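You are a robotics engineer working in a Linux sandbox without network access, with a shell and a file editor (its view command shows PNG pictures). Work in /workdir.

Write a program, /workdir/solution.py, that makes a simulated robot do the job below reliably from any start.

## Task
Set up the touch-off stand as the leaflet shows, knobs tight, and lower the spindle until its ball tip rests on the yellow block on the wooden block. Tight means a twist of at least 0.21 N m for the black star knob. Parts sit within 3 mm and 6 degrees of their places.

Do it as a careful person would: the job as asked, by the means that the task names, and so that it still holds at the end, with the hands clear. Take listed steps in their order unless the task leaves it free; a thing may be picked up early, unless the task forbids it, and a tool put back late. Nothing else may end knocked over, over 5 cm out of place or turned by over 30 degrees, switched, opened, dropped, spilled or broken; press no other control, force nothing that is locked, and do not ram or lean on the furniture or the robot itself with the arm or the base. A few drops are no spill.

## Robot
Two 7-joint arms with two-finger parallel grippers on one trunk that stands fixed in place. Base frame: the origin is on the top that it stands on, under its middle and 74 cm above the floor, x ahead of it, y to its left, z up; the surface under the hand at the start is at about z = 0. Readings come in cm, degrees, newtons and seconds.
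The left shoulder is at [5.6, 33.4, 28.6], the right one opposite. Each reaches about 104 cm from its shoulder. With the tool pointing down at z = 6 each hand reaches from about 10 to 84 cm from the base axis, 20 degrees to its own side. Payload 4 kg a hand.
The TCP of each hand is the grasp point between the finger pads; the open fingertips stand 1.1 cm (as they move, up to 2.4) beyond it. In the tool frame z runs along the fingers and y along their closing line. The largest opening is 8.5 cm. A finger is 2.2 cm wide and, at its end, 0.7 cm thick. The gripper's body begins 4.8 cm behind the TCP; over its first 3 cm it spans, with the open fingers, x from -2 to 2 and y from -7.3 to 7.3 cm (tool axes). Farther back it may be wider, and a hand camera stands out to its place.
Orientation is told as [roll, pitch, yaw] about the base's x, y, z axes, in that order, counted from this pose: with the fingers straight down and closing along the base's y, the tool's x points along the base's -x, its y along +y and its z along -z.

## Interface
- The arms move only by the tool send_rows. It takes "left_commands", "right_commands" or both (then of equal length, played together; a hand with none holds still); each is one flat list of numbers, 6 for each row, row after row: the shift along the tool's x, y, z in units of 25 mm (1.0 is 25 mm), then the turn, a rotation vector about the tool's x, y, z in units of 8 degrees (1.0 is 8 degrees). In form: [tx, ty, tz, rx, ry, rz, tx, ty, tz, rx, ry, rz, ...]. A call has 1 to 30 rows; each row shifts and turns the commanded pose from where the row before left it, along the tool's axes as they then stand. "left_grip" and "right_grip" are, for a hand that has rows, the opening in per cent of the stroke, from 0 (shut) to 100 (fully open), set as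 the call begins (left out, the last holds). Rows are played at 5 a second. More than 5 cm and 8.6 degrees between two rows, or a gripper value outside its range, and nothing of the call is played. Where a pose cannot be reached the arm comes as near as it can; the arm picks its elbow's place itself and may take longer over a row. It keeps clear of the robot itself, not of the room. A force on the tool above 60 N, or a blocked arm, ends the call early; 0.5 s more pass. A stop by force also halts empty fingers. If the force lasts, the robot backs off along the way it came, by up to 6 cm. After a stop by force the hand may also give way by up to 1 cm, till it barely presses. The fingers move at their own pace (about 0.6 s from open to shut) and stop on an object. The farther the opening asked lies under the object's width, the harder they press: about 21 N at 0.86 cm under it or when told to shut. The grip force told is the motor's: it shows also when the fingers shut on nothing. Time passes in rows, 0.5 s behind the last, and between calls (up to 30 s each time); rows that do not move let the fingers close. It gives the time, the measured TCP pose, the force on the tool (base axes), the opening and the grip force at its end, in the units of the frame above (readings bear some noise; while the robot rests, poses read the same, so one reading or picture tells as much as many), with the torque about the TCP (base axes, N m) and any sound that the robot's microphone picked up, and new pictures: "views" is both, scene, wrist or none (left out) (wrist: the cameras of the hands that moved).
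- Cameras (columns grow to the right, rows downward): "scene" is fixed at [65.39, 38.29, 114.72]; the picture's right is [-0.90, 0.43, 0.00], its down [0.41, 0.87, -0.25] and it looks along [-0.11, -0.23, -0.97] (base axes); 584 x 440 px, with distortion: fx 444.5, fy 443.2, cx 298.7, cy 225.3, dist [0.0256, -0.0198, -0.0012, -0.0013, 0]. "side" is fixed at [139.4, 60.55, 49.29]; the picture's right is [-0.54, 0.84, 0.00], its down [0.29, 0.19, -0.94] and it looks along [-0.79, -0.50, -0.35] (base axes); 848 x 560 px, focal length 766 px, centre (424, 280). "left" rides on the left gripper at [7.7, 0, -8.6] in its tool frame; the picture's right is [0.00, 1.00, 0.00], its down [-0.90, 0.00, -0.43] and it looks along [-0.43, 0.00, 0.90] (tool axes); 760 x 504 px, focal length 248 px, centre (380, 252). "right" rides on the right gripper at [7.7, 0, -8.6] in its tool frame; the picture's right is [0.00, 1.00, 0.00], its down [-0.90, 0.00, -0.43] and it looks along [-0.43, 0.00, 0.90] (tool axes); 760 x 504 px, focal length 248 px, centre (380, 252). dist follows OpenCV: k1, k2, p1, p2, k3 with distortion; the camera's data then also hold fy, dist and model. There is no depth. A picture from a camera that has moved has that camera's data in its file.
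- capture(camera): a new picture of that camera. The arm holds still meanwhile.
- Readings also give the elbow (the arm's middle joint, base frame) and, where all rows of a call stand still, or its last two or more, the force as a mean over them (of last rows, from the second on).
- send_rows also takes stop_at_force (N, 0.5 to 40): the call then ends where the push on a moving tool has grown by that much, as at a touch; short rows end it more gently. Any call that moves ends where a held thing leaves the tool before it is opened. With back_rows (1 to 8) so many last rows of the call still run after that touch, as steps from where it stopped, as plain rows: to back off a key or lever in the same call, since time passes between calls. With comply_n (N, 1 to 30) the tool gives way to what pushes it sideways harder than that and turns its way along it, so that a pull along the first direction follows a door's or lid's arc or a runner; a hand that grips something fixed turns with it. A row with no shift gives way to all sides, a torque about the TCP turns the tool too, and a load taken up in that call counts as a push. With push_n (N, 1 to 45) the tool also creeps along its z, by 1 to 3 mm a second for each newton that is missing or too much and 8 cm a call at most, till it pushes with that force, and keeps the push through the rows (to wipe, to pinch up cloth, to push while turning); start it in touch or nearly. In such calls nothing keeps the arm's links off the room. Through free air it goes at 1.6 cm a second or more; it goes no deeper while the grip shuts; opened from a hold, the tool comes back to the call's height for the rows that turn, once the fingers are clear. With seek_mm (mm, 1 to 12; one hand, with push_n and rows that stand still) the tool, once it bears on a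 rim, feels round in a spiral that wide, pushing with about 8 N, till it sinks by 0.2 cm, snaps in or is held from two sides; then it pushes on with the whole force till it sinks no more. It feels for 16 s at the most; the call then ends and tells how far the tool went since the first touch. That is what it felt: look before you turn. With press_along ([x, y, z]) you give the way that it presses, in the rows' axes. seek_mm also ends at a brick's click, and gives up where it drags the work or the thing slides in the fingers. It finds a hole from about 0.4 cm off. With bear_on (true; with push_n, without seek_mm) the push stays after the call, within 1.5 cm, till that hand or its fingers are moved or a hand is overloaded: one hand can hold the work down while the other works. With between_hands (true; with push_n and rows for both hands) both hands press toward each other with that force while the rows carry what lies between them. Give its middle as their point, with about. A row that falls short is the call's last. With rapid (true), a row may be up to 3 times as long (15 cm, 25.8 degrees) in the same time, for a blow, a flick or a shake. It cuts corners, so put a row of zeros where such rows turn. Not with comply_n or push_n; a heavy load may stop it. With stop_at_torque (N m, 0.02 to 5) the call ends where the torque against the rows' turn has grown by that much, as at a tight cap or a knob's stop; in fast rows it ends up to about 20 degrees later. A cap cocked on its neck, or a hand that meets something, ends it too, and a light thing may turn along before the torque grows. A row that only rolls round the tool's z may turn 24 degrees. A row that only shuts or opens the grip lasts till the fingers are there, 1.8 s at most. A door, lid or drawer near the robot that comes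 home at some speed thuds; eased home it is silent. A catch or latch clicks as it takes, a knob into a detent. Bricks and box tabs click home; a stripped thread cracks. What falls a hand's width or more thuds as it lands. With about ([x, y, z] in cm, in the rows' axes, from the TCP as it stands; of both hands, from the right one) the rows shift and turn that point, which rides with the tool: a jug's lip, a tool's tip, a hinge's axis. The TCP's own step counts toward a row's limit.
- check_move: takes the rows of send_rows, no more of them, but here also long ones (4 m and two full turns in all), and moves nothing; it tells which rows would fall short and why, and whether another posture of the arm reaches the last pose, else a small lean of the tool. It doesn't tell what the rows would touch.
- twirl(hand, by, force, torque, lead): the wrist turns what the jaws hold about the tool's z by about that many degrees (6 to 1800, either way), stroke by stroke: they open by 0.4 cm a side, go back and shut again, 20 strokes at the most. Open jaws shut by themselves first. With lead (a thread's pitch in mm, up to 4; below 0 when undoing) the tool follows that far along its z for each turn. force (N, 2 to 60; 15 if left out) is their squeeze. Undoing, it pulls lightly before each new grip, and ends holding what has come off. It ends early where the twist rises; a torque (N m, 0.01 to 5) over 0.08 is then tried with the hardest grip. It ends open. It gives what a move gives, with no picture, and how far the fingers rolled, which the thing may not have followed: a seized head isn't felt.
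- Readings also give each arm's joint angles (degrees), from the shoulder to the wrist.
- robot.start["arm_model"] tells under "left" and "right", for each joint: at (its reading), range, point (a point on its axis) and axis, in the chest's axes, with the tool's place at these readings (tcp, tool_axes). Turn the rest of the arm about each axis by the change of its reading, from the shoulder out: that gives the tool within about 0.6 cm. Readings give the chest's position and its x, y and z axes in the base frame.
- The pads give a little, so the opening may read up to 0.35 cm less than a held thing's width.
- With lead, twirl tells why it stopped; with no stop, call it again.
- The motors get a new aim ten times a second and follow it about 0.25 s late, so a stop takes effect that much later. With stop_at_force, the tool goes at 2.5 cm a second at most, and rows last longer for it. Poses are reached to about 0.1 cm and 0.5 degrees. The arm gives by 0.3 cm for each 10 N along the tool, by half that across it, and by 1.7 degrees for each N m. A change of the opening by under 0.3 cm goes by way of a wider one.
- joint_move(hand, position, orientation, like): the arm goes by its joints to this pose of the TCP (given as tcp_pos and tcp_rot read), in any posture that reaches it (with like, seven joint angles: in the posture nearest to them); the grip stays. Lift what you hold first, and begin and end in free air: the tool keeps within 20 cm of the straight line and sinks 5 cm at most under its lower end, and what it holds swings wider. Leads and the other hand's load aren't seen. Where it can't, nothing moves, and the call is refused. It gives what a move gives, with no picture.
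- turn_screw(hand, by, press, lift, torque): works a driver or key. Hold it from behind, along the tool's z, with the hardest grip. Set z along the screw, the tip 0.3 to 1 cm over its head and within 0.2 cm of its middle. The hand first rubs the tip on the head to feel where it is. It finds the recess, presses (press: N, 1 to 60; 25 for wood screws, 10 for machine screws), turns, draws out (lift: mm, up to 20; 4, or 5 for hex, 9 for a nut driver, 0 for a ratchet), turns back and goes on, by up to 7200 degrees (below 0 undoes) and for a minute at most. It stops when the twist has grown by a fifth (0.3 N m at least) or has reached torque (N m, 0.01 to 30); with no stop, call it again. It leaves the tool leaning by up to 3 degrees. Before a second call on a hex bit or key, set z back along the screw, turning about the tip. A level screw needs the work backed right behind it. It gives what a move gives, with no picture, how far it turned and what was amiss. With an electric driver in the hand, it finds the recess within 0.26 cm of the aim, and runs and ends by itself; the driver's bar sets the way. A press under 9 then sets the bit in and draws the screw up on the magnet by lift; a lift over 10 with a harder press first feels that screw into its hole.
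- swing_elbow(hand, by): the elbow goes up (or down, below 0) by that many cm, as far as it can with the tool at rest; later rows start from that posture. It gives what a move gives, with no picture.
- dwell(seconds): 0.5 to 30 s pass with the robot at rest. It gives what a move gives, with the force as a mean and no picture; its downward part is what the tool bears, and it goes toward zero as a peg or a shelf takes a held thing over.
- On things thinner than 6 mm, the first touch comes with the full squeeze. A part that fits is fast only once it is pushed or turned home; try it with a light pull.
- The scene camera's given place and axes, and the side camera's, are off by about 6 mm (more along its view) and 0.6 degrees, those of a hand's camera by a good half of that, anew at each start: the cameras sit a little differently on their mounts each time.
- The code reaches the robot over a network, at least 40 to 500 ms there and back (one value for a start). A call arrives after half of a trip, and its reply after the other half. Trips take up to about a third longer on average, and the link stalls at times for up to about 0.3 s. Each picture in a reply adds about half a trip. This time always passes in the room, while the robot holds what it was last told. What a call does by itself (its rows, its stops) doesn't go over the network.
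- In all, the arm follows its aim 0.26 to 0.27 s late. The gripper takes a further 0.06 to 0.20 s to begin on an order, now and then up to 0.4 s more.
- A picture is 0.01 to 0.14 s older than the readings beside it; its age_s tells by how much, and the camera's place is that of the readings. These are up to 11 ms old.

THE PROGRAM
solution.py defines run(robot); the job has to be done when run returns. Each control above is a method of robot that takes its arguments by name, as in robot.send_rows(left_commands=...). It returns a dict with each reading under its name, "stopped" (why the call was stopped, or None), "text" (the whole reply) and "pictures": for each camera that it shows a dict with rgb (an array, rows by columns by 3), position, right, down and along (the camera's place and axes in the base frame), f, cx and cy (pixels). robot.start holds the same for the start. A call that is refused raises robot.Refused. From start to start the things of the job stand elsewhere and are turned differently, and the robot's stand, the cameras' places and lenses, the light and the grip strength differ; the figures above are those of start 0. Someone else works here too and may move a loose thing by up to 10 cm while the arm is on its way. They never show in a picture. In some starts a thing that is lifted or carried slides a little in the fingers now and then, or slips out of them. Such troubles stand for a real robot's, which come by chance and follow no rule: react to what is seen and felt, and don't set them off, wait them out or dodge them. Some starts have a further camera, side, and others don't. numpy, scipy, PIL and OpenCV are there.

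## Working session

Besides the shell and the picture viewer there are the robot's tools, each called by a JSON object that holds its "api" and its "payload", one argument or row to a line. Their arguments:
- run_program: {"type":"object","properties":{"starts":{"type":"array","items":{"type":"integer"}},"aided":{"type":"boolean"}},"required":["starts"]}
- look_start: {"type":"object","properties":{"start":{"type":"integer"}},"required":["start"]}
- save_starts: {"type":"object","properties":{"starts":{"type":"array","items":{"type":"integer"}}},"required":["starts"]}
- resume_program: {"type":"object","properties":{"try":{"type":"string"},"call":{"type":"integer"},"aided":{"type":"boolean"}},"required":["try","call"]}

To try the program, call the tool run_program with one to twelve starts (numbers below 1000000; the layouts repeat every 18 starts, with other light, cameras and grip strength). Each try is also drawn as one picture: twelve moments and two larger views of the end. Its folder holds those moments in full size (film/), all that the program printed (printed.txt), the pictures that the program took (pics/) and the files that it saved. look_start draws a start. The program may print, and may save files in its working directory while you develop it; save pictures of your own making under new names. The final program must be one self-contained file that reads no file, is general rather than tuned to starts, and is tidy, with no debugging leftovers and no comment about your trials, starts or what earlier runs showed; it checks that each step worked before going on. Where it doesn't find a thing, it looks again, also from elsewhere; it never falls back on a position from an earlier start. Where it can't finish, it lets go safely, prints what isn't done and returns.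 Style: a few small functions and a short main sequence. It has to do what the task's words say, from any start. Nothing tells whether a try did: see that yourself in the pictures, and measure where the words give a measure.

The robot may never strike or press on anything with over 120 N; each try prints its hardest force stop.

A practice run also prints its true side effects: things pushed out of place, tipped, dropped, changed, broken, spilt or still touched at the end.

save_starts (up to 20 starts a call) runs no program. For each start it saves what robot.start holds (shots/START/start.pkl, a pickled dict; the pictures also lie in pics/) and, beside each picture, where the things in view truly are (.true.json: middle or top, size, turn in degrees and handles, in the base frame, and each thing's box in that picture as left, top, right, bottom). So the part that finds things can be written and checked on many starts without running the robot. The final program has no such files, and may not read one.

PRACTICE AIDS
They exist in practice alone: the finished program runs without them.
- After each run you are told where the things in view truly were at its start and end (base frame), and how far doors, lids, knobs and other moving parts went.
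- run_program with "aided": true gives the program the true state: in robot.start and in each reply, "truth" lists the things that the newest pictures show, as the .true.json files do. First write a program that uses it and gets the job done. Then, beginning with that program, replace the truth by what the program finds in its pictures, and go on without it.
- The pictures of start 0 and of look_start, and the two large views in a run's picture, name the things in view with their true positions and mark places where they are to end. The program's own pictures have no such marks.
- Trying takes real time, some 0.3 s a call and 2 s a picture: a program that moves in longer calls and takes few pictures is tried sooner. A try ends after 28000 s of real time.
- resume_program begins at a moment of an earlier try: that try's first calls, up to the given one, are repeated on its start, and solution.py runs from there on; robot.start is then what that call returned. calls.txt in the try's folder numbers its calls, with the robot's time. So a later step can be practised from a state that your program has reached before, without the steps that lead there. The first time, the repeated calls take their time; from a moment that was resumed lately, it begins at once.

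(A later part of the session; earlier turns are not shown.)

```bash
cd /workdir; cat tmp/dev.py; cat src/d_arm.py | head -120; cat runs/026_start209/pics/006_left.json
```

```text
import pickle,json,glob,sys,time
for f in sorted(glob.glob('/workdir/src/[a-z]_*.py')): exec(compile(open(f).read(),f,'exec'))
np.set_printoptions(precision=2,suppress=True,linewidth=170)
SHAPES={'wood':WOOD,'yellow':YELLOW,'bridge':BRIDGE,'bushing':BUSHING,'knob':KNOB,'spindle':SPINDLE,'leaflet':LEAFLET}
def key(t):
    for k in SHAPES:
        if k in t['name']: return k
def true_pose(t):
    k=key(t); sh=SHAPES[k]
    if k=='leaflet': return shift(*t['centre'][:2])@turn('z',t['yaw'])@shift(y=-2.18,z=13.47)@turn('x',60)
    if k=='spindle': return shift(*t['centre'])@turn('z',t['yaw']-90)@turn('y',t['tilt'])@shift(z=-6.4)
    return shift(*t['centre'])@turn('z',t['yaw'])@turn('x',t['tilt'])@shift(z=-t['size'][2]/2)
def truth(i):
    d={}
    for f in glob.glob(f'/workdir/shots/{i}/pics/*.true.json'):
        for t in json.load(open(f))['things']: d[(t['name'],tuple(t['centre']))]=t
    return [d[k] for k in sorted(d)]
def start(i): return pickle.load(open(f'/workdir/shots/{i}/start.pkl','rb'))
STARTS=list(range(36))+[44,62]
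def draw(im,v,sh,T,col=(0,255,0),k=1):
    E=sh.edges((inv(T)@v.pose)[:3,3])
    for p in v.project(apply(T,E[:,:3])): cv2.circle(im,tuple(((p+.5)*k).astype(int)),0 if k<3 else 1,col,-1)

STANDS={0:(50,9.6,180),17:(40,9.5,180),3:(60,-9.53,0),5:(50,-9.55,0),9:(25.4,5,-90),11:(25.4,-14.6,-90),13:(25.4,10,-90),14:(25.5,-4.8,-90)}
for a,bs in {0:(1,2,7,10,12),3:(4,6,8,16),9:(15,)}.items():
    for b in bs: STANDS[b]=STANDS[a]
def stand_pose(i):
    x,y,a=STANDS[i%18]; return shift(x,y)@turn('z',a)
class Still:
    def __init__(s,i): s.start=start(i)

def table_of(i):
    x,y,a=STANDS[i%18]
    return np.array([[-7,y-70,0],[78,y+70,0.]]) if a==-90 else np.array([[-12,-42.5,0],[120,42.5,0.]])
def true_room(robot,i):
    room=Room(robot); room.stand.pose=stand_pose(i); room.table=table_of(i); T=truth(i); k=0
    for p in room.parts+[room.leaflet]:
        tt=[t for t in T if SHAPES[key(t)] is p.shape]; t=tt[k if p.shape is KNOB else 0]; k+=p.shape is KNOB
        p.pose=true_pose(t)
        if p.shape is SPINDLE and i%18 in (0,1,14): p.pose=p.pose@shift(z=6.4)@turn('x',180)@shift(z=-6.4)
    behind=np.round(room.stand.pose[:3,1])
    room.wall=[(Shape(slab("any",0,200,10,200,1)),turn('z',np.degrees(np.arctan2(behind[1],behind[0])))@shift((room.table@behind).max()+10.5))]
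    return room

class Log:
    def __init__(s,name):
        s.dir=sorted(glob.glob(f'/workdir/runs/{name}*'),key=len)[0]; s.L=pickle.load(open(s.dir+'/log.pkl','rb')); s.i=int(s.dir.split('start')[-1])
        s.n=np.cumsum([not isinstance(r,str) for _,_,r in s.L])-1
    def reply(s,k):
        r=dict(s.L[k][2]); r['pictures']={c:{**p,'rgb':cv2.imread(s.file(k,c))[...,::-1]} for c,p in r['pictures'].items()}; return r
    def file(s,k,c):
        if not hasattr(s,'files'):
            ks=[j for j,l in enumerate(s.L) if j and not isinstance(l[2],str) and l[2]['pictures']]
            fs=sorted((f for f in glob.glob(s.dir+'/pics/*.png') if '/000_' not in f),key=lambda f:int(f.split('/')[-1].split('_')[0])); s.files=dict(zip(ks,fs))
        return s.files[k] if k else f'{s.dir}/pics/000_{c}.png'
    def readings(s,k):
        while isinstance(s.L[k][2],str) or 'left_tcp_pos' not in s.L[k][2]: k-=1
        return s.L[k][2]
    def room(s):
        s.start=s.reply(0); return true_room(s,s.i%18)
    def view(s,room,k):
        for a in room.arms: a.reply=s.readings(k)
        (c,p),=s.reply(k)['pictures'].items(); return room.view(c,p)
    def caps(s): return [(k,l[1]['camera']) for k,l in enumerate(s.L) if l[0]=='capture']
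def montage(ims,n,f='/workdir/tmp/a.png'):
    ims=list(ims)
    while len(ims)%n: ims.append(ims[0]*0)
    cv2.imwrite(f,np.vstack([np.hstack(ims[i:i+n]) for i in range(0,len(ims),n)])[...,::-1])
def overlay(v,items,box=None,k=1,mask=None):
    im=v.rgb.clip(0,255); im=(im*(.6+.4*(v.clear if mask is None else mask)[...,None])).astype(np.uint8); im=cv2.resize(im,None,fx=k,fy=k,interpolation=cv2.INTER_CUBIC)
    for (sh,T),col in zip(items,[(0,255,0),(255,0,0),(0,255,255)]*5): draw(im,v,sh,T,col,k)
    return im if box is None else im[box[1]*k:box[3]*k,box[0]*k:box[2]*k]
def calibrated(name,skip=0):
    g=Log(name); room=g.room(); caps=g.caps()[skip:]
    for grp in (caps[:3],caps[3:6]):
        arm=room.arms[grp[0][1]=='right']; room.stand.pose,ch=fit_mount(stand_pose(g.i),[g.view(room,k) for k,_ in grp]); arm.mount=arm.mount@ch; arm.calibrated=True
        print(name,arm.side,step_of(room.stand.pose)[[0,1,5]],step_of(ch))
    return g,room
def held_truth(g,k,arm,part):
    tt=[t for t in g.L[k][2]['truth'] if key(t) and SHAPES[key(t)] is part.shape]
    return min(tt,key=lambda t:norm(t['centre']-arm.pose[:3,3]))
# ---------------------------------------------------------------- the arms

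UPPER_ARM, FOREARM, HAND = 42.08, 31.44, 30.95
LIMITS = np.array([168, 120, 168, 142, 168, 113, 168])
SWIVELS = np.array([0, -20, 20, -45, 45])
DOWN = turn("y", 180)  # the tool with its fingers straight down
STROKE = 8.5
LINK_BALLS = np.array([(0, 0, -back, 6, 1.5) for back in np.linspace(0, 28, 5)])
COLUMN = Shape(slab("any", -28.6, 0, 4.7))  # an arm's base; the robot keeps its hands farther off than that
ARM_SHAPES = [Shape(slab("any", -28.6, 0, 6.2)), Shape(slab("any", -UPPER_ARM - 6, 6, 7)),
              Shape(slab("any", -FOREARM, 6, 7)), Shape(slab("any", -HAND, -16, 6.5), slab("any", -16, 2.5, 9))]


def fingertip(width):
    """How far the fingertips stand beyond the TCP at this opening."""
    return np.sqrt(5.75 ** 2 - (3.7 - (STROKE - width) / 2) ** 2) - 3.3


def hand_balls(width, opening):
    """Balls (x, y, z, radius, margin) that fill the hand, with its fingers anywhere from the opening to the width."""
    y, z = opening / 2, fingertip(width)
    half = [(x, y + 0.35, z - back, 0.35, 0.1) for x in (-0.8, 0, 0.8) for back in (0.3, 1.1)]
    half += [(x, y + 0.65, z - back, 0.65, 0.1) for x in (-0.5, 0.5) for back in (2, 3.1)]
    half += [(x, *at, 1.2, 0.3) for x in (-0.7, 0.7) for at in np.linspace((y + 1.7, z - 4.9), (5.5, -9.2), 4)]
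    half += [(x, *at, 0.55, 0.05) for x in (-1.3, 0, 1.3)
             for at in np.linspace((width / 2 + 0.77, z - 4.45), (1.32, -7.75), 7)[:4]]
    half += [(0, 2, -6.8, 2, 0.3), (0, 2, -9, 2.1, 0.3), (5.5, 2.3, -14.5, 2.4, 0.6)]
    middle = [(0, 0, -6.8, 2, 0.3), (-3.7, 0, -9, 1.9, 0.4), (-3.7, 0, -11, 1.9, 0.4), (8.2, 0, -9.6, 1.8, 0.5),
              (5.5, 0, -11.5, 1.6, 0.5), (0, 0, -12.5, 4.1, 0.5), (0, 0, -16, 4.1, 0.5), (0, 0, -20, 4.8, 1),
              (0, 0, -25, 5.5, 1), (0, 0, -HAND, 6, 1)]
    return np.vstack([half, np.multiply(half, [1, -1, 1, 1, 1]), middle])


def carried(poses, balls):
    """The balls as they lie at each of the poses."""
    centres = apply(poses, balls[:, :3])
    return np.concatenate([centres, np.broadcast_to(balls[:, 3:], centres.shape[:-1] + (2,))], -1)


def swing(pose):
    """The angles about z, y and z of a rotation; of the two answers, both, the second with a negative middle angle."""
    sign = np.reshape(BOTH[::-1], (2,) + (1,) * (pose.ndim - 2))
    return np.degrees(np.stack([np.arctan2(sign * pose[..., 1, 2], sign * pose[..., 0, 2]),
                                sign * np.arccos(np.clip(pose[..., 2, 2], -1, 1)),
                                np.arctan2(sign * pose[..., 2, 1], -sign * pose[..., 2, 0])], -1))


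@dataclass
class Grip:
    pose: np.ndarray  # of the tool, in the part's frame
    width: float
    opening: float  # of the fingers as they come and go
    jams: int = 0  # how often the part has not come home in this grip
    bumped: bool = False  # whether it has met something too early while being laid down

    def balls(self, ease=0.0, part=None):
        """The hand's balls, their margins eased by so much. With a part that it lowers all the way, its shut tips too."""
        balls, shut = hand_balls(self.width, self.opening), hand_balls(self.width, self.width)
        if part and not part.fall:
            balls = np.vstack([balls, shut[shut[:, 2] > fingertip(self.width) - 0.5]])
        return balls - [0, 0, 0, 0, ease]


class Arm:
    """One arm: its model, its latest readings and the calls that move it."""

    def __init__(self, robot, side):
        self.robot, self.side, self.reply = robot, side, robot.start
        self.shoulder = np.array([6, 33 if side == "left" else -33, 28.57])
        self.signs = np.array([-1, 1, 1, 1, 1, 1, 1] if side == "left" else [1, 1, -1, 1, -1, 1, -1])
        self.mount = inv(self.pose) @ camera_pose(robot.start["pictures"][side])  # how the hand's camera sits
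        self.calibrated = False
        self.shunned = []  # postures that it found no safe way to
        self.part = self.grip = None  # what it holds, and how

    def read(self, name):
        return np.array(self.reply[f"{self.side}_{name}"], float)

    @property
    def pose(self):
        roll, pitch, yaw = self.read("tcp_rot")
        return shift(*self.read("tcp_pos")) @ turn("z", yaw) @ turn("y", pitch) @ turn("x", roll) @ DOWN

    @property
    def joints(self):
        return self.read("joint angles") * self.signs

    @property
    def opening(self):
        return float(np.clip(self.read("grip_width"), 0, STROKE))

    def chain(self, joints):
        """The poses of elbow, wrist and tool for postures."""
        a, b, c, d, e, f, g = np.moveaxis(joints, -1, 0)
        elbow = shift(*self.shoulder) @ turn("z", a) @ turn("y", b) @ turn("z", c) @ shift(z=UPPER_ARM)
        wrist = elbow @ turn("y", d) @ shift(z=FOREARM)
        return elbow, wrist, wrist @ turn("z", e) @ turn("y", f) @ turn("z", g + 180) @ shift(z=HAND)

    def links(self, joints):
        """The balls of upper arm and forearm for postures."""
        return np.concatenate([carried(end, LINK_BALLS) for end in self.chain(joints)[:2]], -2)

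    def solids(self, joints):
        return list(zip(ARM_SHAPES, (shift(*self.shoulder), *self.chain(joints))))

    def parked(self):
        """A posture high up and close to the arm's base."""
        return np.array([-12 * np.sign(self.shoulder[1]), -10, 0, 55, 0, 108, np.clip(self.joints[6], -150, 150)])

    def postures(self, poses):
        """For each tool pose and each swivel of the elbow the joint angles, or NaN where out of reach."""
        wrist = (poses[..., :3, 3] - HAND * poses[..., :3, 2] - self.shoulder)[..., None, :]
        span = norm(wrist, axis=-1)
        bend = tilt((span ** 2 - UPPER_ARM ** 2 - FOREARM ** 2) / (2 * UPPER_ARM * FOREARM))
        lift = tilt((span ** 2 + UPPER_ARM ** 2 - FOREARM ** 2) / (2 * UPPER_ARM * span))
        upper = (turn("z", np.degrees(np.arctan2(wrist[..., 1], wrist[..., 0]))) @ turn("y", tilt(wrist[..., 2] / span))
                 @ turn("z", SWIVELS) @ turn("y", -lift))
        first = swing(upper)
        last = swing(np.swapaxes(upper @ turn("y", bend), -1, -2) @ (poses @ turn("z", 180))[..., None, :, :])
        first, last = np.where(abs(first[0, ..., 2:]) < 90, *first), np.where(abs(last[0, ..., :1]) < 90, *last)
{"position": [11.58, -11.75, 27.67], "right": [-0.3808, 0.9246, 0.0017], "down": [0.7063, 0.2897, 0.6459], "along": [0.5967, 0.2472, -0.7634], "f": 248.5, "cx": 380.0, "cy": 252.0, "age_s": 0.034}
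```

```bash
cd /workdir; cp -r src tmp/bak/src_026; cat tmp/sub.py; for s in 217 210; do echo "=== $s"; cut -c1-210 runs/026_start$s/dev.txt | grep -v twirl; done
```

```text
def sub(f,a,b):
    f='/workdir/src/'+f; s=open(f).read(); assert s.count(a)==1,(f,a,s.count(a)); open(f,'w').write(s.replace(a,b))
=== 217
  [0 t0/0] begin 20:52:25 ['scene', 'right', 'left', 'side']
  [0 t0/10] leaflet [ 53.32 -20.51  13.47] -175.6 []
  [10 t23/33] calibrated right [49.996, 9.487, 0.0, 0.0, 0.0, 179.726] [  7.5    0.25  -8.33 -20.01 -20.24  88.6 ]
  [20 t49/139] calibrated left [49.986, 9.512, 0.0, -0.0, -0.0, -179.513] [  7.36  -0.44  -9.21 -20.32 -19.29  87.33]
  [20 t49/148] leaflet [ 54.93 -20.11  13.47] -172.9 []
  [20 t49/175] stock [[-14.0, -43.0, 0.0], [119.0, 43.0, 0.0]] [('wood', [68.1, 20.1, 2.0]), ('yell', [83.5, 27.0, 1.2]), ('brid', [85.4, 0.0, 0.8]), ('firs', [23.8, 22.8, 1.1]), ('seco', [16.6, 4.4, 1.1]), ('b
  [20 t49/175]     wooden block 
  [20 t49/175]     yellow block 
  [20 t49/175]     bridge 
  [20 t49/175]     first knob 
  [20 t49/175]     second knob 
  [20 t49/175]     bushing 
  [20 t49/175]     spindle 
  [23 t74/203] recognise spindle merit 0.80 shown 1.00 moved [ 0.1 -0.2  0. ] tilt 90
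  [23 t74/203] study spindle [48.87  7.09  3.22] 
  [30 t89/219] picked spindle left tilt 7 width 3.65 off [ 0.01  0.   -0.01  0.   -0.1   0.  ]
  [32 t92/226] gauge 0.61 0.66 0.73 0.70 0.76 slid [0.03 0.   0.24] ry 3.4 
      stop 36 send_rows stopped in row 7 (left hand): the force on the tool changed by as much [52.01, 30.53, 3.32] [-0.8, 1.1, -3.7] [0.03, 0.01, 0.01] []
  [36 t100/236] lowered True off [ 0.06 -0.01  0.02 -0.08  0.    0.39] tool tilt 11
  [38 t104/240] laid down
  [41 t109/249] recognise wooden block merit 0.85 shown 0.94 moved [-0.2  -0.09  0.  ] tilt 0
  [41 t109/249] study wooden block [67.9  20.    2.05] 
  [48 t124/264] picked wooden block left tilt 7 width 5.45 off [ 0.01 -0.    0.    0.   -0.1   0.  ]
  [52 t133/278] gauge 0.74 0.82 0.83 0.85 0.85 slid [ 0. -0.  0.] ry -0.2 
      stop 56 send_rows stopped in row 9 (left hand): the force on the tool changed by as much [49.76, 9.5, 5.53] [-2.0, -0.2, -1.1] [0.01, 0.08, -0.01] []
  [56 t145/292] lowered True off [-0.09 -0.02  0.06 -0.1   0.15  0.1 ] tool tilt 8
  [59 t153/301] seated? wooden block True 0.81 [ 0.21  0.08 -0.05 -0.11 -0.56  0.49] 
  [59 t153/301] == installed wooden block True cpu 38
  [62 t159/307] recognise yellow block merit 0.93 shown 1.00 moved [-0.02 -0.26 -0.  ] tilt 0
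  [62 t159/307] study yellow block [83.18 27.    1.2 ] 
  [69 t173/320] picked yellow block left tilt 15 width 6.0 off [ 0.01 -0.    0.01 -0.   -0.1   0.  ]
  [73 t182/332] gauge 0.77 0.84 0.80 0.84 0.85 slid [-0.02  0.    0.09] ry -0.1 
      stop 77 send_rows stopped in row 6 (left hand): the force on the tool changed by as much [50.05, 9.11, 8.3] [0.4, -0.2, 0.4] [0.04, -0.02, 0.0] []
  [77 t193/346] lowered True off [ 0.06 -0.04  0.41  0.1   0.    0.11] tool tilt 15
  [78 t193/348] gauge 0.79 0.80 0.80 0.80 0.73 slid [-0. -0. -0.] ry -0.0 
      stop 79 send_rows stopped in row 3 (left hand): it sank and bears again, or is held from [49.84, 8.92, 7.84] [-0.2, -0.9, 0.9] [-0.01, 0.04, -0.02] []
  [82 t210/374] seated? yellow block True 0.63 [0.03 0.03 0.01 2.3  0.24 1.32] 
  [82 t210/374] == installed yellow block True cpu 40
  [85 t215/382] recognise bridge merit 0.96 shown 1.00 moved [ 0.24 -0.02  0.  ] tilt 0
  [85 t215/382] study bridge [85.61  0.03  0.8 ] 
  [94 t241/412] drag done
  [94 t241/412] make_reachable done
  [97 t246/420] recognise bridge merit 0.94 shown 1.00 moved [-0.09 -0.27  0.  ] tilt 0
  [97 t246/420] study bridge [68.4  11.24  0.8 ] 
  [104 t261/436] picked bridge left tilt 0 width 5.39 off [ 0.06  0.   -0.08  0.   -0.2   0.  ]
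  [107 t266/445] gauge 0.77 0.87 0.89 0.87 0.89 slid [ 0.  0. -0.] ry -0.3 
      stop 111 send_rows stopped in row 10 (left hand): the force on the tool changed by as muc [50.05, 9.49, 15.82] [-0.5, -0.7, -3.9] [-0.01, 0.09, 0.02] []
  [111 t274/456] lowered True off [-0.01  0.01  1.45 -0.3  -0.09  0.11] tool tilt 0
  [112 t274/458] gauge 0.76 0.86 0.86 0.85 0.86 slid [0. 0. 0.] ry -0.3 
      stop 113 send_rows stopped in row 3 (left hand): it sank and bears again, or is held from [49.84, 9.5, 14.37] [-0.3, 0.7, 0.7] [0.08, 0.46, -0.06] []
  [116 t283/471] seated? bridge True 0.86 [ 0.22  0.02 -0.05  0.33 -0.27  0.75] 
  [116 t283/471] == installed bridge True cpu 43
  [121 t292/481] recognise first knob merit 0.79 shown 1.00 moved [-0.14 -0.08  0.  ] tilt 0
  [121 t292/481] study first knob [23.62 22.72  1.15] 
  [128 t307/497] picked first knob right tilt 0 width 2.97 off [ 0.01  0.    0.05 -0.   -0.4  -0.  ]
  [130 t309/501] gauge 0.59 0.67 0.52 0.67 0.58 slid [ 0. -0.  0.] ry 0.0 
      stop 134 send_rows stopped in row 7 (right hand): the force on the tool changed by as muc [12.4, 17.17, 3.68] [-0.3, -0.9, 0.2] [-0.03, -0.02, 0.0] []
  [134 t317/511] lowered True off [-0.02  0.01  0.02 -0.   -0.2  -0.  ] tool tilt 0
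  [136 t322/514] laid down
  [139 t324/519] recognise first knob merit 0.77 shown 1.00 moved [-0.02  0.02  0.  ] tilt 0
  [139 t324/519] study first knob [12.96 17.03  1.17] 
  [146 t338/532] picked first knob right tilt 0 width 2.97 off [-0.01  0.    0.    0.    0.2   0.  ]
  [150 t346/543] gauge 0.58 0.69 0.58 0.69 0.63 slid [0. 0. 0.] ry -0.0 
      stop 154 send_rows stopped in row 9 (right hand): the force on the tool changed by as muc [58.2, 9.36, 17.88] [-1.1, -1.0, 0.6] [0.03, 0.01, -0.03] []
  [154 t354/551] lowered True off [ 0.02  0.05  0.02 -0.   -0.1   0.4 ] tool tilt 0
  [160 t546/713] == installed first knob True cpu 47
  [163 t553/719] recognise second knob merit 0.79 shown 1.00 moved [ 0.07 -0.04  0.  ] tilt 0
  [163 t553/719] study second knob [16.67  4.21  1.15] 
  [170 t568/731] picked second knob right tilt 0 width 2.95 off [ 0.04 -0.    0.01  0.    0.2   0.  ]
  [172 t572/736] gauge 0.54 0.68 0.57 0.71 0.61 slid [-0.  0.  0.] ry -0.0 
      stop 176 send_rows stopped in row 10 (right hand): the force on the tool changed by as mu [41.19, 9.5, 17.14] [0.5, 0.6, 1.5] [-0.03, -0.01, 0.02] []
  [176 t580/744] lowered True off [ 0.02  0.02 -0.01 -0.   -0.    0.  ] tool tilt 0
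  [182 t764/924] == installed second knob True cpu 49
  [186 t774/937] recognise bushing merit 0.90 shown 1.00 moved [ 0.02 -0.01  0.  ] tilt 0
  [186 t774/937] study bushing [ 20.75 -10.67   1.55] 
  [193 t788/950] picked bushing left tilt 0 width 4.97 off [ 0.03  0.   -0.08  0.   -0.1   0.  ]
  [195 t791/956] gauge 0.70 0.79 0.80 0.80 0.80 slid [-0.  0. -0.] ry -1.0 
      stop 199 send_rows stopped in row 8 (left hand): the force on the tool changed by as much [49.99, 9.51, 16.88] [-0.8, 0.3, 0.0] [0.01, 0.01, 0.0] []
  [199 t799/966] lowered True off [-0.03  0.02  1.35  0.3   0.36  0.41] tool tilt 1
  [200 t799/968] gauge 0.66 0.83 0.84 0.83 0.84 slid [-0.    0.    0.01] ry 2.9 
the bushing did not come home
  [203 t804/976] gauge 0.80 0.83 0.77 0.81 0.81 slid [-0.  0.  0.] ry 0.0 
      stop 207 send_rows stopped in row 8 (left hand): the force on the tool changed by as much [49.97, 9.5, 16.9] [-0.4, 0.3, -0.5] [0.04, 0.01, 0.0] []
  [207 t811/986] lowered True off [-0.03  0.02  1.36  0.1  -0.03  0.12] tool tilt 2
  [208 t811/987] gauge 0.82 0.85 0.85 0.82 0.83 slid [-0.  0. -0.] ry -0.0 
the bushing did not come home
  [211 t816/994] gauge 0.80 0.82 0.83 0.82 0.82 slid [0. 0. 0.] ry -0.0 
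      stop 215 send_rows stopped in row 8 (left hand): the force on the tool changed by as much [50.24, 9.4, 16.98] [-0.7, -0.3, 1.2] [0.02, -0.02, 0.03] []
  [215 t824/1003] lowered True off [-0.04  0.05  1.44  0.1   0.07  0.12] tool tilt 2
  [216 t824/1004] gauge 0.81 0.83 0.81 0.81 0.81 slid [-0.  0. -0.] ry -0.0 
the bushing did not come home
  [219 t831/1014] gauge 0.87 0.90 0.89 0.89 0.89 slid [0. 0. 0.] ry -0.0 
      stop 223 send_rows stopped in row 7 (left hand): the force on the tool changed by as much [19.14, -13.09, 3.64] [0.0, 0.3, -2.1] [0.04, -0.01, 0.03] []
  [223 t839/1024] lowered True off [-0.06  0.04 -0.   -0.1   0.07 -0.2 ] tool tilt 2
  [225 t844/1027] laid down
  [228 t848/1034] recognise bushing merit 0.90 shown 1.00 moved [ 0.01 -0.02  0.  ] tilt 0
  [228 t848/1034] study bushing [ 19.06 -13.08   1.55] 
  [235 t863/1049] picked bushing left tilt 0 width 4.93 off [-0.02  0.    0.04  0.    0.23  0.  ]
  [237 t866/1055] gauge 0.69 0.74 0.77 0.73 0.78 slid [0. 0. 0.] ry 0.0 
      stop 241 send_rows stopped in row 13 (left hand): the force on the tool changed by as muc [49.87, 9.5, 15.51] [0.0, -0.2, -0.5] [0.05, 0.02, 0.0] []
  [241 t874/1066] lowered True off [-0.11 -0.02  0.1  -0.1   0.23  0.11] tool tilt 0
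  [244 t879/1072] seated? bushing True 0.74 [ 0.11  0.05  0.07  0.3  -0.18  0.  ] 
  [244 t879/1072] == installed bushing True cpu 57
  [247 t887/1081] recognise spindle merit 0.79 shown 0.98 moved [0.18 0.2  0.  ] tilt 90
  [247 t887/1081] study spindle [51.72 25.89  1.82] 
  [254 t901/1092] picked spindle left tilt 45 width 3.61 off [-0.05 -0.   -0.03  0.   -0.    0.  ]
  [257 t909/1104] gauge 0.51 0.73 0.51 0.72 0.58 slid [ 0.  0. -0.] ry 1.8 
      stop 261 send_rows stopped in row 30 (left hand): the force on the tool changed by as muc [49.47, 8.64, 17.39] [0.5, -0.4, -2.9] [-0.05, -0.01, -0.01] []
  [261 t921/1117] lowered True off [-0.04 -0.01 -0.26 -0.15  0.   -0.02] tool tilt 43
  [264 t927/1123] seated? spindle True 0.61 [-0.02 -0.03  0.01 -0.8   0.46  0.8 ] 
  [264 t927/1123] == installed spindle True cpu 62
The stand is set up and the spindle rests on the block.
  [265 t930/1125] end 21:11:09
=== 210
  [0 t0/0] begin 20:52:19 ['scene', 'right', 'left', 'side']
  [0 t0/4] leaflet [ 55.64 -20.65  13.47] 179.9 []
  [10 t27/28] calibrated right [49.992, 9.5, 0.0, 0.0, 0.0, 179.884] [  7.66   0.23  -8.66 -19.79 -20.13  88.54]
  [20 t46/50] calibrated left [49.994, 9.504, 0.0, 0.0, 0.0, 179.843] [  8.12   0.05  -9.   -19.92 -20.06  88.76]
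  [20 t46/142] leaflet [ 55.44 -20.11  13.47] 179.1 []
  [20 t46/172] stock [[-14.0, -42.0, 0.0], [116.0, 44.0, 0.0]] [('wood', [72.6, 25.1, 2.0]), ('yell', [74.6, 11.8, 1.2]), ('brid', [88.4, -0.1, 0.8]), ('firs', [31.3, -6.2, 1.1]), ('seco', [25.5, 5.5, 1.1]), ('
  [20 t46/172]     wooden block 
  [20 t46/172]     yellow block 
  [20 t46/172]     bridge 
  [20 t46/172]     first knob 
  [20 t46/172]     second knob 
  [20 t46/172]     bushing 
  [20 t46/172]     spindle 
  [23 t70/194] recognise wooden block merit 0.86 shown 1.00 moved [-0.15  0.    0.  ] tilt 0
  [23 t70/194] study wooden block [72.45 25.15  2.05] 
      stop 30 send_rows stopped in row 3 (left hand): the held thing left the tool; the comman [72.59, 24.97, 7.88] [-0.2, 0.4, -0.3] [0.01, 0.0, -0.02] []
the wooden block left the fingers
  [34 t83/217] found wooden block [72.4  25.1   2.05] tilt 0 
  [37 t88/224] recognise wooden block merit 0.86 shown 1.00 moved [ 0.01 -0.    0.  ] tilt 0
  [37 t88/224] study wooden block [72.4  25.1   2.05] 
  [44 t104/240] picked wooden block left tilt 8 width 5.43 off [-0.02  0.   -0.13  0.    0.1   0.  ]
  [47 t112/254] gauge 0.69 0.75 0.75 0.84 0.85 slid [-0.06  0.   -0.01] ry 0.1 
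      stop 51 send_rows stopped in row 11 (left hand): the force on the tool changed by as muc [49.91, 9.51, 5.6] [-0.5, -0.1, 0.7] [0.02, 0.0, 0.0] []
  [51 t124/271] lowered True off [-0.04  0.    0.    0.1   0.13 -0.06] tool tilt 8
  [54 t133/280] seated? wooden block True 0.84 [ 0.09  0.   -0.13  1.02 -1.62 -0.1 ] 
  [54 t133/280] == installed wooden block True cpu 27
  [57 t137/286] recognise yellow block merit 0.92 shown 1.00 moved [0.04 0.13 0.  ] tilt 0
  [57 t137/286] study yellow block [74.53 11.91  1.2 ] 
  [64 t154/301] picked yellow block left tilt 7 width 3.98 off [ 0.06 -0.    0.07  0.   -0.4   0.  ]
      stop 65 joint_move stopped (left hand): the held thing left the tool; the commanded pose  [47.65, 2.92, 25.42] [-0.1, -0.4, -0.7] [0.02, 0.01, 0.04] ['heard: thud']
the yellow block left the fingers
  [69 t157/313] found yellow block [48.67 -3.26  1.2 ] tilt 180 
  [72 t166/322] recognise yellow block merit 0.83 shown 1.00 moved [ 0.02 -0.07 -0.  ] tilt 180
  [72 t166/322] study yellow block [48.69 -3.34  1.2 ] 
  [79 t182/335] picked yellow block left tilt 22 width 6.01 off [-0.04 -0.    0.05  0.    0.3  -0.  ]
  [82 t190/349] gauge 0.76 0.89 0.88 0.89 0.88 slid [-0.03 -0.    0.01] ry 1.4 
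      stop 86 send_rows stopped in row 8 (left hand): the force on the tool changed by as much [75.02, 23.96, 2.5] [0.5, -0.8, 1.1] [0.05, -0.03, -0.04] []
  [86 t199/361] lowered True off [ 0.04  0.03  0.02  0.5  -0.13  0.35] tool tilt 67
  [88 t204/366] laid down
  [92 t214/379] recognise yellow block merit 0.92 shown 1.00 moved [-0.1   0.07  0.  ] tilt 90
  [92 t214/379] study yellow block [75.92 24.03  1.98] 
  [99 t229/395] picked yellow block left tilt 8 width 5.96 off [-0.03  0.    0.01 -0.    0.01  0.  ]
  [102 t236/406] gauge 0.81 0.81 0.71 0.81 0.71 slid [ 0. -0.  0.] ry -0.0 
      stop 106 send_rows stopped in row 8 (left hand): the force on the tool changed by as much [76.14, 23.83, 3.01] [0.3, 0.2, 0.0] [0.02, 0.03, -0.01] []
  [106 t245/419] lowered True off [ 0.14 -0.03  0.08 -0.19  0.15  0.4 ] tool tilt 8
  [108 t250/424] laid down
  [111 t253/429] recognise yellow block merit 0.94 shown 1.00 moved [-0.09  0.    0.  ] tilt 90
  [111 t253/429] study yellow block [76.06 23.92  1.98] 
  [118 t269/447] picked yellow block left tilt 0 width 5.96 off [ 0.02 -0.    0.   -0.   -0.1   0.  ]
      REFUSED 119 joint_move it found no way there; nothing moved
  [122 t280/462] gauge 0.55 0.56 0.81 0.69 0.80 slid [0.   0.   0.44] ry -4.6 
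      stop 126 send_rows stopped in row 8 (left hand): the force on the tool changed by as much [76.04, 24.09, 3.47] [0.4, 0.0, 0.7] [0.01, -0.04, 0.0] []
  [126 t289/473] lowered True off [-0.04 -0.04 -0.06 -0.09 -0.01 -0.1 ] tool tilt 5
  [128 t294/478] laid down
  [132 t307/492] recognise yellow block merit 0.88 shown 1.00 moved [0.01 0.09 0.04] tilt 90
  [132 t307/492] study yellow block [76.05 24.03  2.  ] 
  [139 t323/506] picked yellow block left tilt 53 width 5.96 off [-0.06 -0.   -0.   -0.    0.3   0.  ]
  [143 t330/517] gauge 0.59 0.65 0.63 0.67 0.66 slid [ 0. -0.  0.] ry 0.7 
      stop 147 send_rows stopped in row 5 (left hand): the force on the tool changed by as much [49.99, 9.08, 8.34] [0.6, 0.0, 0.1] [0.01, -0.03, 0.0] []
  [147 t340/530] lowered True off [ 0.01  0.06  0.38 -0.32 -0.08  0.02] tool tilt 38
  [148 t340/531] gauge 0.55 0.62 0.62 0.67 0.67 slid [0. 0. 0.] ry -0.4 
the yellow block did not come home
  [152 t365/561] gauge 0.48 0.64 0.59 0.67 0.61 slid [0. 0. 0.] ry -1.9 
      stop 156 send_rows stopped in row 6 (left hand): the force on the tool changed by as much [49.94, 9.23, 8.3] [-0.2, -0.4, 0.5] [-0.05, -0.02, -0.01] []
  [156 t376/573] lowered True off [ 0.05  0.12  0.32 -0.23  0.   -0.04] tool tilt 36
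  [157 t376/575] gauge 0.59 0.65 0.64 0.65 0.69 slid [-0.  0. -0.] ry 0.0 
  [161 t401/606] seated? yellow block True 0.82 [ 0.09  0.06  0.06 -0.24  0.13  0.38] 
  [161 t401/606] == installed yellow block True cpu 41
  [165 t409/615] recognise bridge merit 0.94 shown 0.83 moved [0.06 0.08 0.  ] tilt 0
  [165 t409/615] study bridge [88.42 -0.01  0.8 ] 
  [172 t424/628] picked bridge left tilt 53 width 5.42 off [ 0.1   0.    0.06  0.   -0.    0.  ]
  [175 t431/637] gauge 0.89 0.91 0.91 0.90 0.90 slid [0. 0. 0.] ry -0.0 
      stop 179 send_rows stopped in row 7 (left hand): the force on the tool changed by as much [76.22, 23.95, 2.43] [-0.5, 1.7, -2.0] [-0.01, -0.1, 0.02] []
  [179 t439/645] lowered True off [ 0.01  0.04  0.04 -0.06  0.5   0.18] tool tilt 53
  [181 t444/649] laid down
  [185 t452/656] recognise bridge merit 0.95 shown 1.00 moved [ 0.07  0.05 -0.04] tilt 0
  [185 t452/656] study bridge [79.06 24.01  0.8 ] 
  [192 t467/668] picked bridge left tilt 8 width 5.4 off [-0.03 -0.   -0.02 -0.    0.4   0.  ]
      stop 194 joint_move stopped (left hand): the held thing left the tool; the commanded pose  [67.6, -0.26, 13.94] [-0.9, -2.5, 0.1] [0.18, -0.14, 0.05] []
the bridge left the fingers
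  [198 t471/699] found bridge [83.27 18.29  0.8 ] tilt 0 
  [201 t477/703] recognise bridge merit 0.93 shown 1.00 moved [-0.26 -0.7   0.  ] tilt 0
  [201 t477/703] study bridge [83.   17.58  0.8 ] 
  [208 t491/714] picked bridge left tilt 15 width 5.39 off [-0.05  0.   -0.03 -0.   -0.2   0.  ]
  [211 t496/722] gauge 0.84 0.86 0.85 0.87 0.85 slid [ 0.  0. -0.] ry 0.0 
      stop 215 send_rows stopped in row 16 (left hand): the force on the tool changed by as muc [49.5, 9.51, 14.24] [0.5, 0.3, -2.2] [-0.01, 0.07, 0.09] []
  [215 t506/732] lowered True off [-0.04  0.   -0.01 -0.1   0.    0.13] tool tilt 15
  [218 t511/736] seated? bridge True 0.87 [ 0.03 -0.03  0.02 -0.07 -0.11 -0.08] 
  [218 t511/736] == installed bridge True cpu 45
  [221 t515/742] recognise first knob merit 0.75 shown 1.00 moved [ 0.03 -0.05  0.  ] tilt 0
  [221 t515/742] study first knob [31.33 -6.22  1.15] 
  [228 t531/758] picked first knob left tilt 0 width 2.96 off [ 0.12  0.   -0.01 -0.    0.1  -0.  ]
  [230 t534/763] gauge 0.52 0.67 0.61 0.68 0.55 slid [-0.    0.    0.17] ry -0.6 
      stop 234 send_rows stopped in row 8 (left hand): the force on the tool changed by as much [58.84, 9.56, 17.29] [-0.1, 0.1, 0.8] [-0.02, 0.03, 0.0] []
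  [234 t542/771] lowered True off [-0.04  0.03 -0.05 -0.    0.1   0.4 ] tool tilt 0
  [240 t724/951] == installed first knob True cpu 47
  [245 t734/962] recognise second knob merit 0.80 shown 1.00 moved [-0.02 -0.09  0.  ] tilt 0
  [245 t734/962] study second knob [25.52  5.35  1.15] 
  [252 t750/977] picked second knob right tilt 0 width 3.2 off [ 0.    0.   -0.04  0.   -0.    0.  ]
  [255 t754/984] gauge 0.64 0.71 0.65 0.71 0.68 slid [0. 0. 0.] ry -0.0 
      stop 259 send_rows stopped in row 9 (right hand): the force on the tool changed by as muc [41.17, 9.47, 17.2] [0.2, -0.3, 0.3] [0.0, 0.0, 0.0] []
  [259 t764/994] lowered True off [ 0.06  0.01  0.    0.   -0.1  -0.1 ] tool tilt 0
  [265 t950/1172] == installed second knob True cpu 49
  [270 t961/1184] recognise bushing merit 0.86 shown 1.00 moved [0.08 0.02 0.  ] tilt 0
  [270 t961/1184] study bushing [17.59 -1.65  1.55] 
  [277 t976/1201] picked bushing left tilt 8 width 5.04 off [ 0.04  0.   -0.01  0.   -0.1   0.  ]
  [280 t982/1212] gauge 0.81 0.81 0.83 0.81 0.80 slid [ 0.  0. -0.] ry 0.0 
      stop 284 send_rows stopped in row 12 (left hand): the force on the tool changed by as muc [50.24, 9.53, 15.61] [-1.5, -0.1, 0.6] [-0.07, -0.01, 0.01] []
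  [284 t990/1224] lowered True off [-0.08 -0.03  0.16  0.    0.   -0.04] tool tilt 8
  [287 t995/1232] seated? bushing True 0.73 [-0.04 -0.02  0.07 -0.23 -0.25 -0.  ] 
  [287 t995/1232] == installed bushing True cpu 53
      posture differs 289 [ 24.  -2.   7.  55.   5. 112. -86.] [13.9, -2.3, -1.5, 55.2, 3.9, 111.7, -85.4]
  [293 t1015/1252] recognise spindle merit 0.81 shown 1.00 moved [ 0.  -0.1  0. ] tilt 90
  [293 t1015/1252] study spindle [13.34 15.51  1.82] 
  [300 t1030/1265] picked spindle right tilt 0 width 3.63 off [-0.01  0.   -0.06  0.    0.1   0.  ]
  [304 t1043/1283] gauge 0.48 0.30 0.29 0.25 0.24 slid [0.  0.  2.8] ry 27.2 
      stop 308 send_rows stopped in row 30 (right hand): the force on the tool changed by as mu [48.76, 8.76, 19.15] [-0.4, 0.4, -2.7] [0.0, 0.0, 0.03] []
  [308 t1056/1296] lowered True off [-0.19  0.03 -0.18 -0.05  0.08 -0.15] tool tilt 63
  [311 t1062/1303] seated? spindle True 0.59 [-0.05 -0.12  0.04 -1.05  0.34 -0.  ] 
  [311 t1062/1303] == installed spindle True cpu 61
The stand is set up and the spindle rests on the block.
  [313 t1072/1309] end 21:14:08
```

```bash
cd /workdir; for s in 214; do echo "=== $s"; cut -c1-190 runs/026_start$s/dev.txt | grep -v twirl | sed -n 12,100p; done; echo; echo === 215;  cut -c1-190 runs/026_start215/dev.txt | grep -v twirl | grep -n -A32 "installed bushing"; grep -B6 -A6 "missed" runs/026_start21[58]/dev.txt | cut -c1-190
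```

```text
=== 214
  [20 t46/178]     bushing 
  [20 t46/178]     spindle 
  [23 t74/217] recognise spindle merit 0.69 shown 0.84 moved [-0.15 -0.01  0.  ] tilt 90
  [23 t74/217] study spindle [65.14 -0.5   1.82] 
  [30 t89/233] picked spindle right tilt 8 width 3.62 off [ 0.03 -0.   -0.07 -0.   -0.4   0.  ]
  [33 t94/244] gauge 0.52 0.64 0.67 0.68 0.64 slid [-0.  0.  0.] ry 1.6 
      stop 37 send_rows stopped in row 8 (right hand): the force on the tool changed by as muc [17.77, 19.23, 3.18] [0.1, -0.8, -2.3] [0.07, 0.05, 0.02] []
  [37 t103/254] lowered True off [-0.28  0.05  0.01 -0.02  0.3  -0.1 ] tool tilt 10
  [39 t108/258] laid down
  [43 t115/266] recognise wooden block merit 0.87 shown 1.00 moved [ 0.23 -0.01  0.  ] tilt 0
  [43 t115/266] study wooden block [ 48.21 -32.59   2.05] 
  [50 t131/281] picked wooden block right tilt 7 width 5.43 off [-0.01  0.   -0.01  0.   -0.3   0.  ]
  [54 t140/297] gauge 0.48 0.67 0.72 0.69 0.79 slid [-0.1   0.    0.81] ry -1.5 
      stop 58 send_rows stopped in row 6 (right hand): the force on the tool changed by as muc [59.8, -9.47, 7.4] [0.0, 0.7, -1.3] [-0.02, -0.01, 0.01] []
  [58 t151/312] lowered True off [-0.05 -0.    1.11  0.2   0.21 -0.02] tool tilt 9
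  [59 t151/313] gauge 0.59 0.67 0.62 0.71 0.64 slid [-0.  0.  0.] ry -2.1 
  [63 t179/348] seated? wooden block True 0.74 [-0.14 -0.05 -0.07 -0.1   0.83 -0.42] 
  [63 t179/348] == installed wooden block True cpu 31
  [67 t188/357] recognise yellow block merit 0.95 shown 1.00 moved [ 0.05 -0.11 -0.  ] tilt 0
  [67 t188/357] study yellow block [ 29.62 -22.74   1.2 ] 
  [74 t203/375] picked yellow block left tilt 0 width 3.96 off [-0.03  0.   -0.01 -0.   -0.2  -0.  ]
      stop 77 joint_move stopped (left hand): the held thing left the tool; the commanded pose  [59.96, -9.53, 21.49] [0.2, -0.8, 0.3] [0.0, -0.01, 0.0] ['heard: thud']
the yellow block left the fingers
      stop 82 joint_move stopped (left hand): the held thing left the tool; the commanded pose  [59.96, -9.51, 21.48] [0.4, -0.8, -0.5] [0.0, 0.03, 0.0] []
  [86 t232/424] found yellow block [ 59.76 -10.6    7.5 ] tilt 90 
  [89 t239/433] recognise yellow block merit 0.41 shown 0.49 moved [ 0.09  1.13 -0.8 ] tilt 0
the yellow block is not where it seemed to be
  [96 t251/463] found yellow block [ 60.68 -10.42   7.5 ] tilt 90 
  [99 t261/476] recognise yellow block merit 0.42 shown 0.49 moved [-0.71  1.32 -0.8 ] tilt 0
the yellow block is not where it seemed to be
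  [107 t276/507] found yellow block [47.87 -2.19  1.2 ] tilt 0 
  [110 t289/525] recognise yellow block merit 0.30 shown 0.68 moved [ 0.38 -2.79  1.8 ] tilt 90
the yellow block is not where it seemed to be
  [117 t302/557] found yellow block [57.66 -8.55  6.7 ] tilt 0 
  [120 t315/570] recognise yellow block merit 0.72 shown 0.99 moved [ 2.27 -1.26  0.8 ] tilt 90
  [120 t315/570] study yellow block [59.93 -9.81  7.5 ] 
the yellow block needs another grip
  [124 t323/581] recognise yellow block merit 0.66 shown 1.00 moved [ 0.11 -0.18  0.  ] tilt 90
  [124 t323/581] study yellow block [60.04 -9.99  7.5 ] 
the yellow block needs another grip
  [127 t329/588] recognise yellow block merit 0.66 shown 1.00 moved [-0.12  0.17  0.  ] tilt 90
  [127 t329/588] study yellow block [59.92 -9.82  7.5 ] 
      stop 133 send_rows stopped in row 10 (right hand): the force on the tool changed by as mu [59.35, -9.33, 9.56] [0.7, 0.1, -0.2] [-0.01, 0.01, 0.0] []
  [136 t350/605] shove done
  [136 t350/605] make_reachable done
  [140 t350/614] found yellow block [ 59.11 -20.11   1.2 ] tilt 180 
  [143 t360/624] recognise yellow block merit 0.87 shown 0.98 moved [0.01 0.01 0.  ] tilt 180
  [143 t360/624] study yellow block [ 59.13 -20.1    1.2 ] 
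  [150 t376/638] picked yellow block right tilt 23 width 5.97 off [ 0.05  0.   -0.04 -0.   -0.    0.  ]
  [154 t386/650] gauge 0.74 0.83 0.83 0.84 0.83 slid [-0.01  0.    0.  ] ry 1.4 
      stop 158 send_rows stopped in row 7 (right hand): the force on the tool changed by as muc [37.02, -23.95, 2.62] [-0.6, 0.9, 0.5] [-0.02, -0.01, -0.02] []
  [158 t395/659] lowered True off [ 0.02 -0.02  0.   -0.58 -0.03  0.16] tool tilt 67
  [160 t400/663] laid down
  [165 t420/680] recognise yellow block merit 0.93 shown 1.00 moved [ 0.05 -0.02  0.  ] tilt 89
  [165 t420/680] study yellow block [ 37.07 -25.02   1.99] 
  [172 t436/716] picked yellow block right tilt 67 width 5.97 off [ 0.    0.    0.04 -0.    0.08 -0.  ]
  [175 t443/728] gauge 0.60 0.72 0.73 0.72 0.73 slid [0.   0.   0.01] ry 4.4 
      stop 179 send_rows stopped in row 6 (right hand): the force on the tool changed by as muc [60.04, -8.86, 7.92] [0.8, -0.5, 0.9] [-0.01, -0.01, 0.01] []
  [179 t454/738] lowered True off [-0.04  0.    0.25 -0.13  0.   -0.09] tool tilt 27
  [180 t454/740] gauge 0.68 0.69 0.66 0.66 0.62 slid [-0. -0. -0.] ry -0.0 
  [184 t479/770] seated? yellow block True 0.83 [ 0.1  -0.14  0.11 -1.24  0.03  0.47] 
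  [184 t479/770] == installed yellow block True cpu 102
  [187 t486/776] recognise bridge merit 0.95 shown 1.00 moved [ 0.02 -0.01  0.  ] tilt 0
  [187 t486/776] study bridge [28.66 -2.83  0.8 ] 
  [194 t501/788] picked bridge right tilt 0 width 5.4 off [ 0.03  0.   -0.14  0.   -0.3   0.  ]
  [197 t506/795] gauge 0.83 0.87 0.87 0.89 0.89 slid [ 0.  0. -0.] ry 0.0 
      stop 201 send_rows stopped in row 16 (right hand): the force on the tool changed by as mu [59.99, -9.48, 14.45] [0.1, -0.7, -2.9] [-0.05, 0.05, -0.08] []
  [201 t515/803] lowered True off [ 0.03  0.01  0.02  0.1  -0.1   0.01] tool tilt 0
  [204 t520/808] seated? bridge True 0.84 [ 0.06 -0.02 -0.04 -0.01 -0.25  0.12] 
  [204 t520/808] == installed bridge True cpu 103
  [208 t525/816] recognise first knob merit 0.79 shown 1.00 moved [ 0.03 -0.01  0.  ] tilt 0
  [208 t525/816] study first knob [55.34  3.22  1.15] 
  [215 t541/830] picked first knob right tilt 0 width 2.95 off [0.04 0.   0.07 0.   0.1  0.  ]
  [217 t543/835] gauge 0.51 0.63 0.63 0.67 0.57 slid [0.  0.  0.1] ry 3.2 
      stop 221 send_rows stopped in row 9 (right hand): the force on the tool changed by as muc [51.21, -9.51, 17.2] [1.2, -0.2, 0.0] [0.1, 0.05, -0.04] []
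  [221 t552/842] lowered True off [ 0.07 -0.02  0.01  0.1   0.1   0.01] tool tilt 0
  [227 t733/1043] == installed first knob True cpu 105
  [230 t740/1052] recognise second knob merit 0.78 shown 1.00 moved [-0.14  0.2   0.  ] tilt 0
  [230 t740/1052] study second knob [96.24  0.3   1.15] 
      stop 237 send_rows stopped in row 4 (right hand): the held thing left the tool; the comma [95.31, 0.03, 8.6] [-0.6, 0.8, -0.2] [0.01, -0.01, 0.0] []
the second knob left the fingers
  [241 t754/1077] found second knob [95.28  0.41  1.15] tilt 0 
  [244 t767/1091] recognise second knob merit 0.82 shown 1.00 moved [ 0.3 -0.5  0. ] tilt 0
  [244 t767/1091] study second knob [95.58 -0.08  1.15] 
  [251 t782/1104] picked second knob right tilt 45 width 3.14 off [0.   0.   0.01 0.   0.4  0.  ]
  [255 t793/1120] gauge 0.44 0.76 0.78 0.67 0.78 slid [-0.09  0.    0.08] ry 1.1 
      stop 259 send_rows stopped in row 7 (right hand): the force on the tool changed by as muc [27.48, -3.08, 2.94] [-0.7, 0.2, 1.5] [-0.01, 0.01, -0.01] []
  [259 t802/1130] lowered True off [ 0.05 -0.01 -0.11 -0.14 -0.09 -0.16] tool tilt 44
  [261 t807/1134] laid down

=== 215
69:  [178 t798/1036] == installed bushing True cpu 43
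70-  [182 t809/1048] recognise spindle merit 0.80 shown 0.80 moved [2.04 2.67 0.  ] tilt 90
71-  [182 t809/1048] study spindle [-0.1  12.88  1.82] 
72-the spindle needs another grip
73-  [185 t823/1061] recognise spindle merit 0.80 shown 1.00 moved [0.01 0.04 0.  ] tilt 90
74-  [185 t823/1061] study spindle [-0.09 12.92  1.82] 
75-      stop 192 send_rows None [-0.04, 17.13, 11.18] [0.2, -0.3, 0.3] [0.0, -0.02, 0.0] ['heard: thud']
76-the spindle left the fingers
77-  [196 t841/1085] found spindle [-1.82 15.34  1.82] tilt 90 
78-      stop 197 joint_move stopped (right hand): the held thing left the tool; the commanded pose [-0.04, 17.11, 11.11] [0.7, 0.8, 0.6] [0.01, 0.0, 0.01] []
79-the right arm was stopped on its way
80-  [201 t860/1109] recognise spindle merit 0.82 shown 1.00 moved [ 0.   -0.12  0.  ] tilt 90
81-  [201 t860/1109] study spindle [-1.82 15.22  1.82] 
82-  [208 t877/1124] picked spindle right tilt 0 width 3.64 off [ 0.02  0.   -0.01  0.    0.    0.  ]
83-      stop 210 joint_move stopped (right hand): the held thing left the tool; the commanded pose [37.21, 12.22, 35.8] [-0.2, 0.5, -0.1] [0.01, -0.01, 0.0] ['heard: thud, thud']
84-the spindle left the fingers
85-  [214 t886/1140] found spindle [29.08 21.06  1.82] tilt 90 
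86-  [218 t907/1164] recognise spindle merit 0.77 shown 1.00 moved [-0.16 -0.33  0.  ] tilt 90
87-  [218 t907/1164] study spindle [28.92 20.73  1.82] 
88-  [225 t924/1182] picked spindle left tilt 45 width 3.6 off [ 0.08  0.   -0.03  0.    0.4   0.  ]
89-  [228 t936/1200] gauge 0.50 0.64 0.65 0.64 0.71 slid [-0.  0.  0.] ry 0.5 
90-      stop 232 send_rows stopped in row 29 (left hand): the force on the tool changed by as muc [39.55, 8.7, 17.77] [-0.1, -1.4, -3.5] [-0.1, 0.06, -0.04] []
91-  [232 t949/1219] lowered True off [ 0.07 -0.01  0.05 -0.07 -0.13  0.45] tool tilt 45
92-  [235 t956/1228] seated? spindle True 0.42 [-0.01 -0.02  0.   -0.25  0.06  0.46] 
93-  [235 t956/1228] == installed spindle True cpu 60
94-The stand is set up and the spindle rests on the block.
95-  [236 t960/1233] end 21:12:12
runs/026_start215/dev.txt-      stop 37 send_rows stopped in row 10 (left hand): the force on the tool changed by as muc [39.86, 9.47, 5.47] [0.0, -0.1, -0.4] [0.0, -0.09, 0.02] []
runs/026_start215/dev.txt-  [37 t91/244] lowered True off [ 0.02 -0.03  0.01 -0.1  -0.1   0.11] tool tilt 7
runs/026_start215/dev.txt-  [40 t100/258] seated? wooden block True 0.78 [ 0.03 -0.05 -0.08 -0.12 -0.91 -0.25] 
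runs/026_start215/dev.txt-  [40 t100/258] == installed wooden block True cpu 27
runs/026_start215/dev.txt-  [43 t110/269] recognise yellow block merit 0.96 shown 1.00 moved [ 0.03 -0.07  0.  ] tilt 0
runs/026_start215/dev.txt-  [43 t110/269] study yellow block [58.78 26.21  1.2 ] 
runs/026_start215/dev.txt:the fingers missed the yellow block
runs/026_start215/dev.txt-  [55 t131/299] found yellow block [52.96 32.34  1.2 ] tilt 0 
runs/026_start215/dev.txt-  [58 t140/308] recognise yellow block merit 0.95 shown 1.00 moved [ 0.01 -0.08 -0.  ] tilt 0
runs/026_start215/dev.txt-  [58 t140/308] study yellow block [52.97 32.26  1.2 ] 
runs/026_start215/dev.txt-  [65 t160/326] picked yellow block left tilt 0 width 3.96 off [-0.05  0.   -0.03 -0.    0.1  -0.  ]
runs/026_start215/dev.txt-  [67 t166/337] gauge 0.83 0.84 0.83 0.85 0.85 slid [0. 0. 0.] ry -0.0 
runs/026_start215/dev.txt-      stop 71 send_rows stopped in row 7 (left hand): the force on the tool changed by as much [40.09, 9.51, 8.25] [0.5, 0.4, 0.3] [0.02, 0.04, -0.02] []
--
runs/026_start218/dev.txt-  [20 t45/178]     first knob 
runs/026_start218/dev.txt-  [20 t45/178]     second knob 
runs/026_start218/dev.txt-  [20 t45/178]     bushing 
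runs/026_start218/dev.txt-  [20 t45/178]     spindle 
runs/026_start218/dev.txt-  [23 t50/191] recognise wooden block merit 0.78 shown 1.00 moved [-0.04  0.05  0.  ] tilt 0
runs/026_start218/dev.txt-  [23 t50/191] study wooden block [69.34 16.1   2.05] 
runs/026_start218/dev.txt:the fingers missed the wooden block
runs/026_start218/dev.txt-  [35 t74/224] found wooden block [71.19 23.58  2.05] tilt 0 
runs/026_start218/dev.txt-  [38 t81/231] recognise wooden block merit 0.80 shown 1.00 moved [-0.03  0.    0.  ] tilt 0
runs/026_start218/dev.txt-  [38 t81/231] study wooden block [71.15 23.58  2.05] 
runs/026_start218/dev.txt-  [45 t100/254] picked wooden block left tilt 7 width 5.38 off [-0.05  0.   -0.09 -0.   -0.2   0.  ]
runs/026_start218/dev.txt-  [48 t107/268] gauge 0.78 0.78 0.79 0.79 0.78 slid [0. 0. 0.] ry 0.0 
runs/026_start218/dev.txt-      stop 52 send_rows stopped in row 10 (left hand): the force on the tool changed by as muc [49.83, 9.44, 5.57] [-1.6, 0.7, 2.2] [-0.06, 0.02, -0.1] []
```

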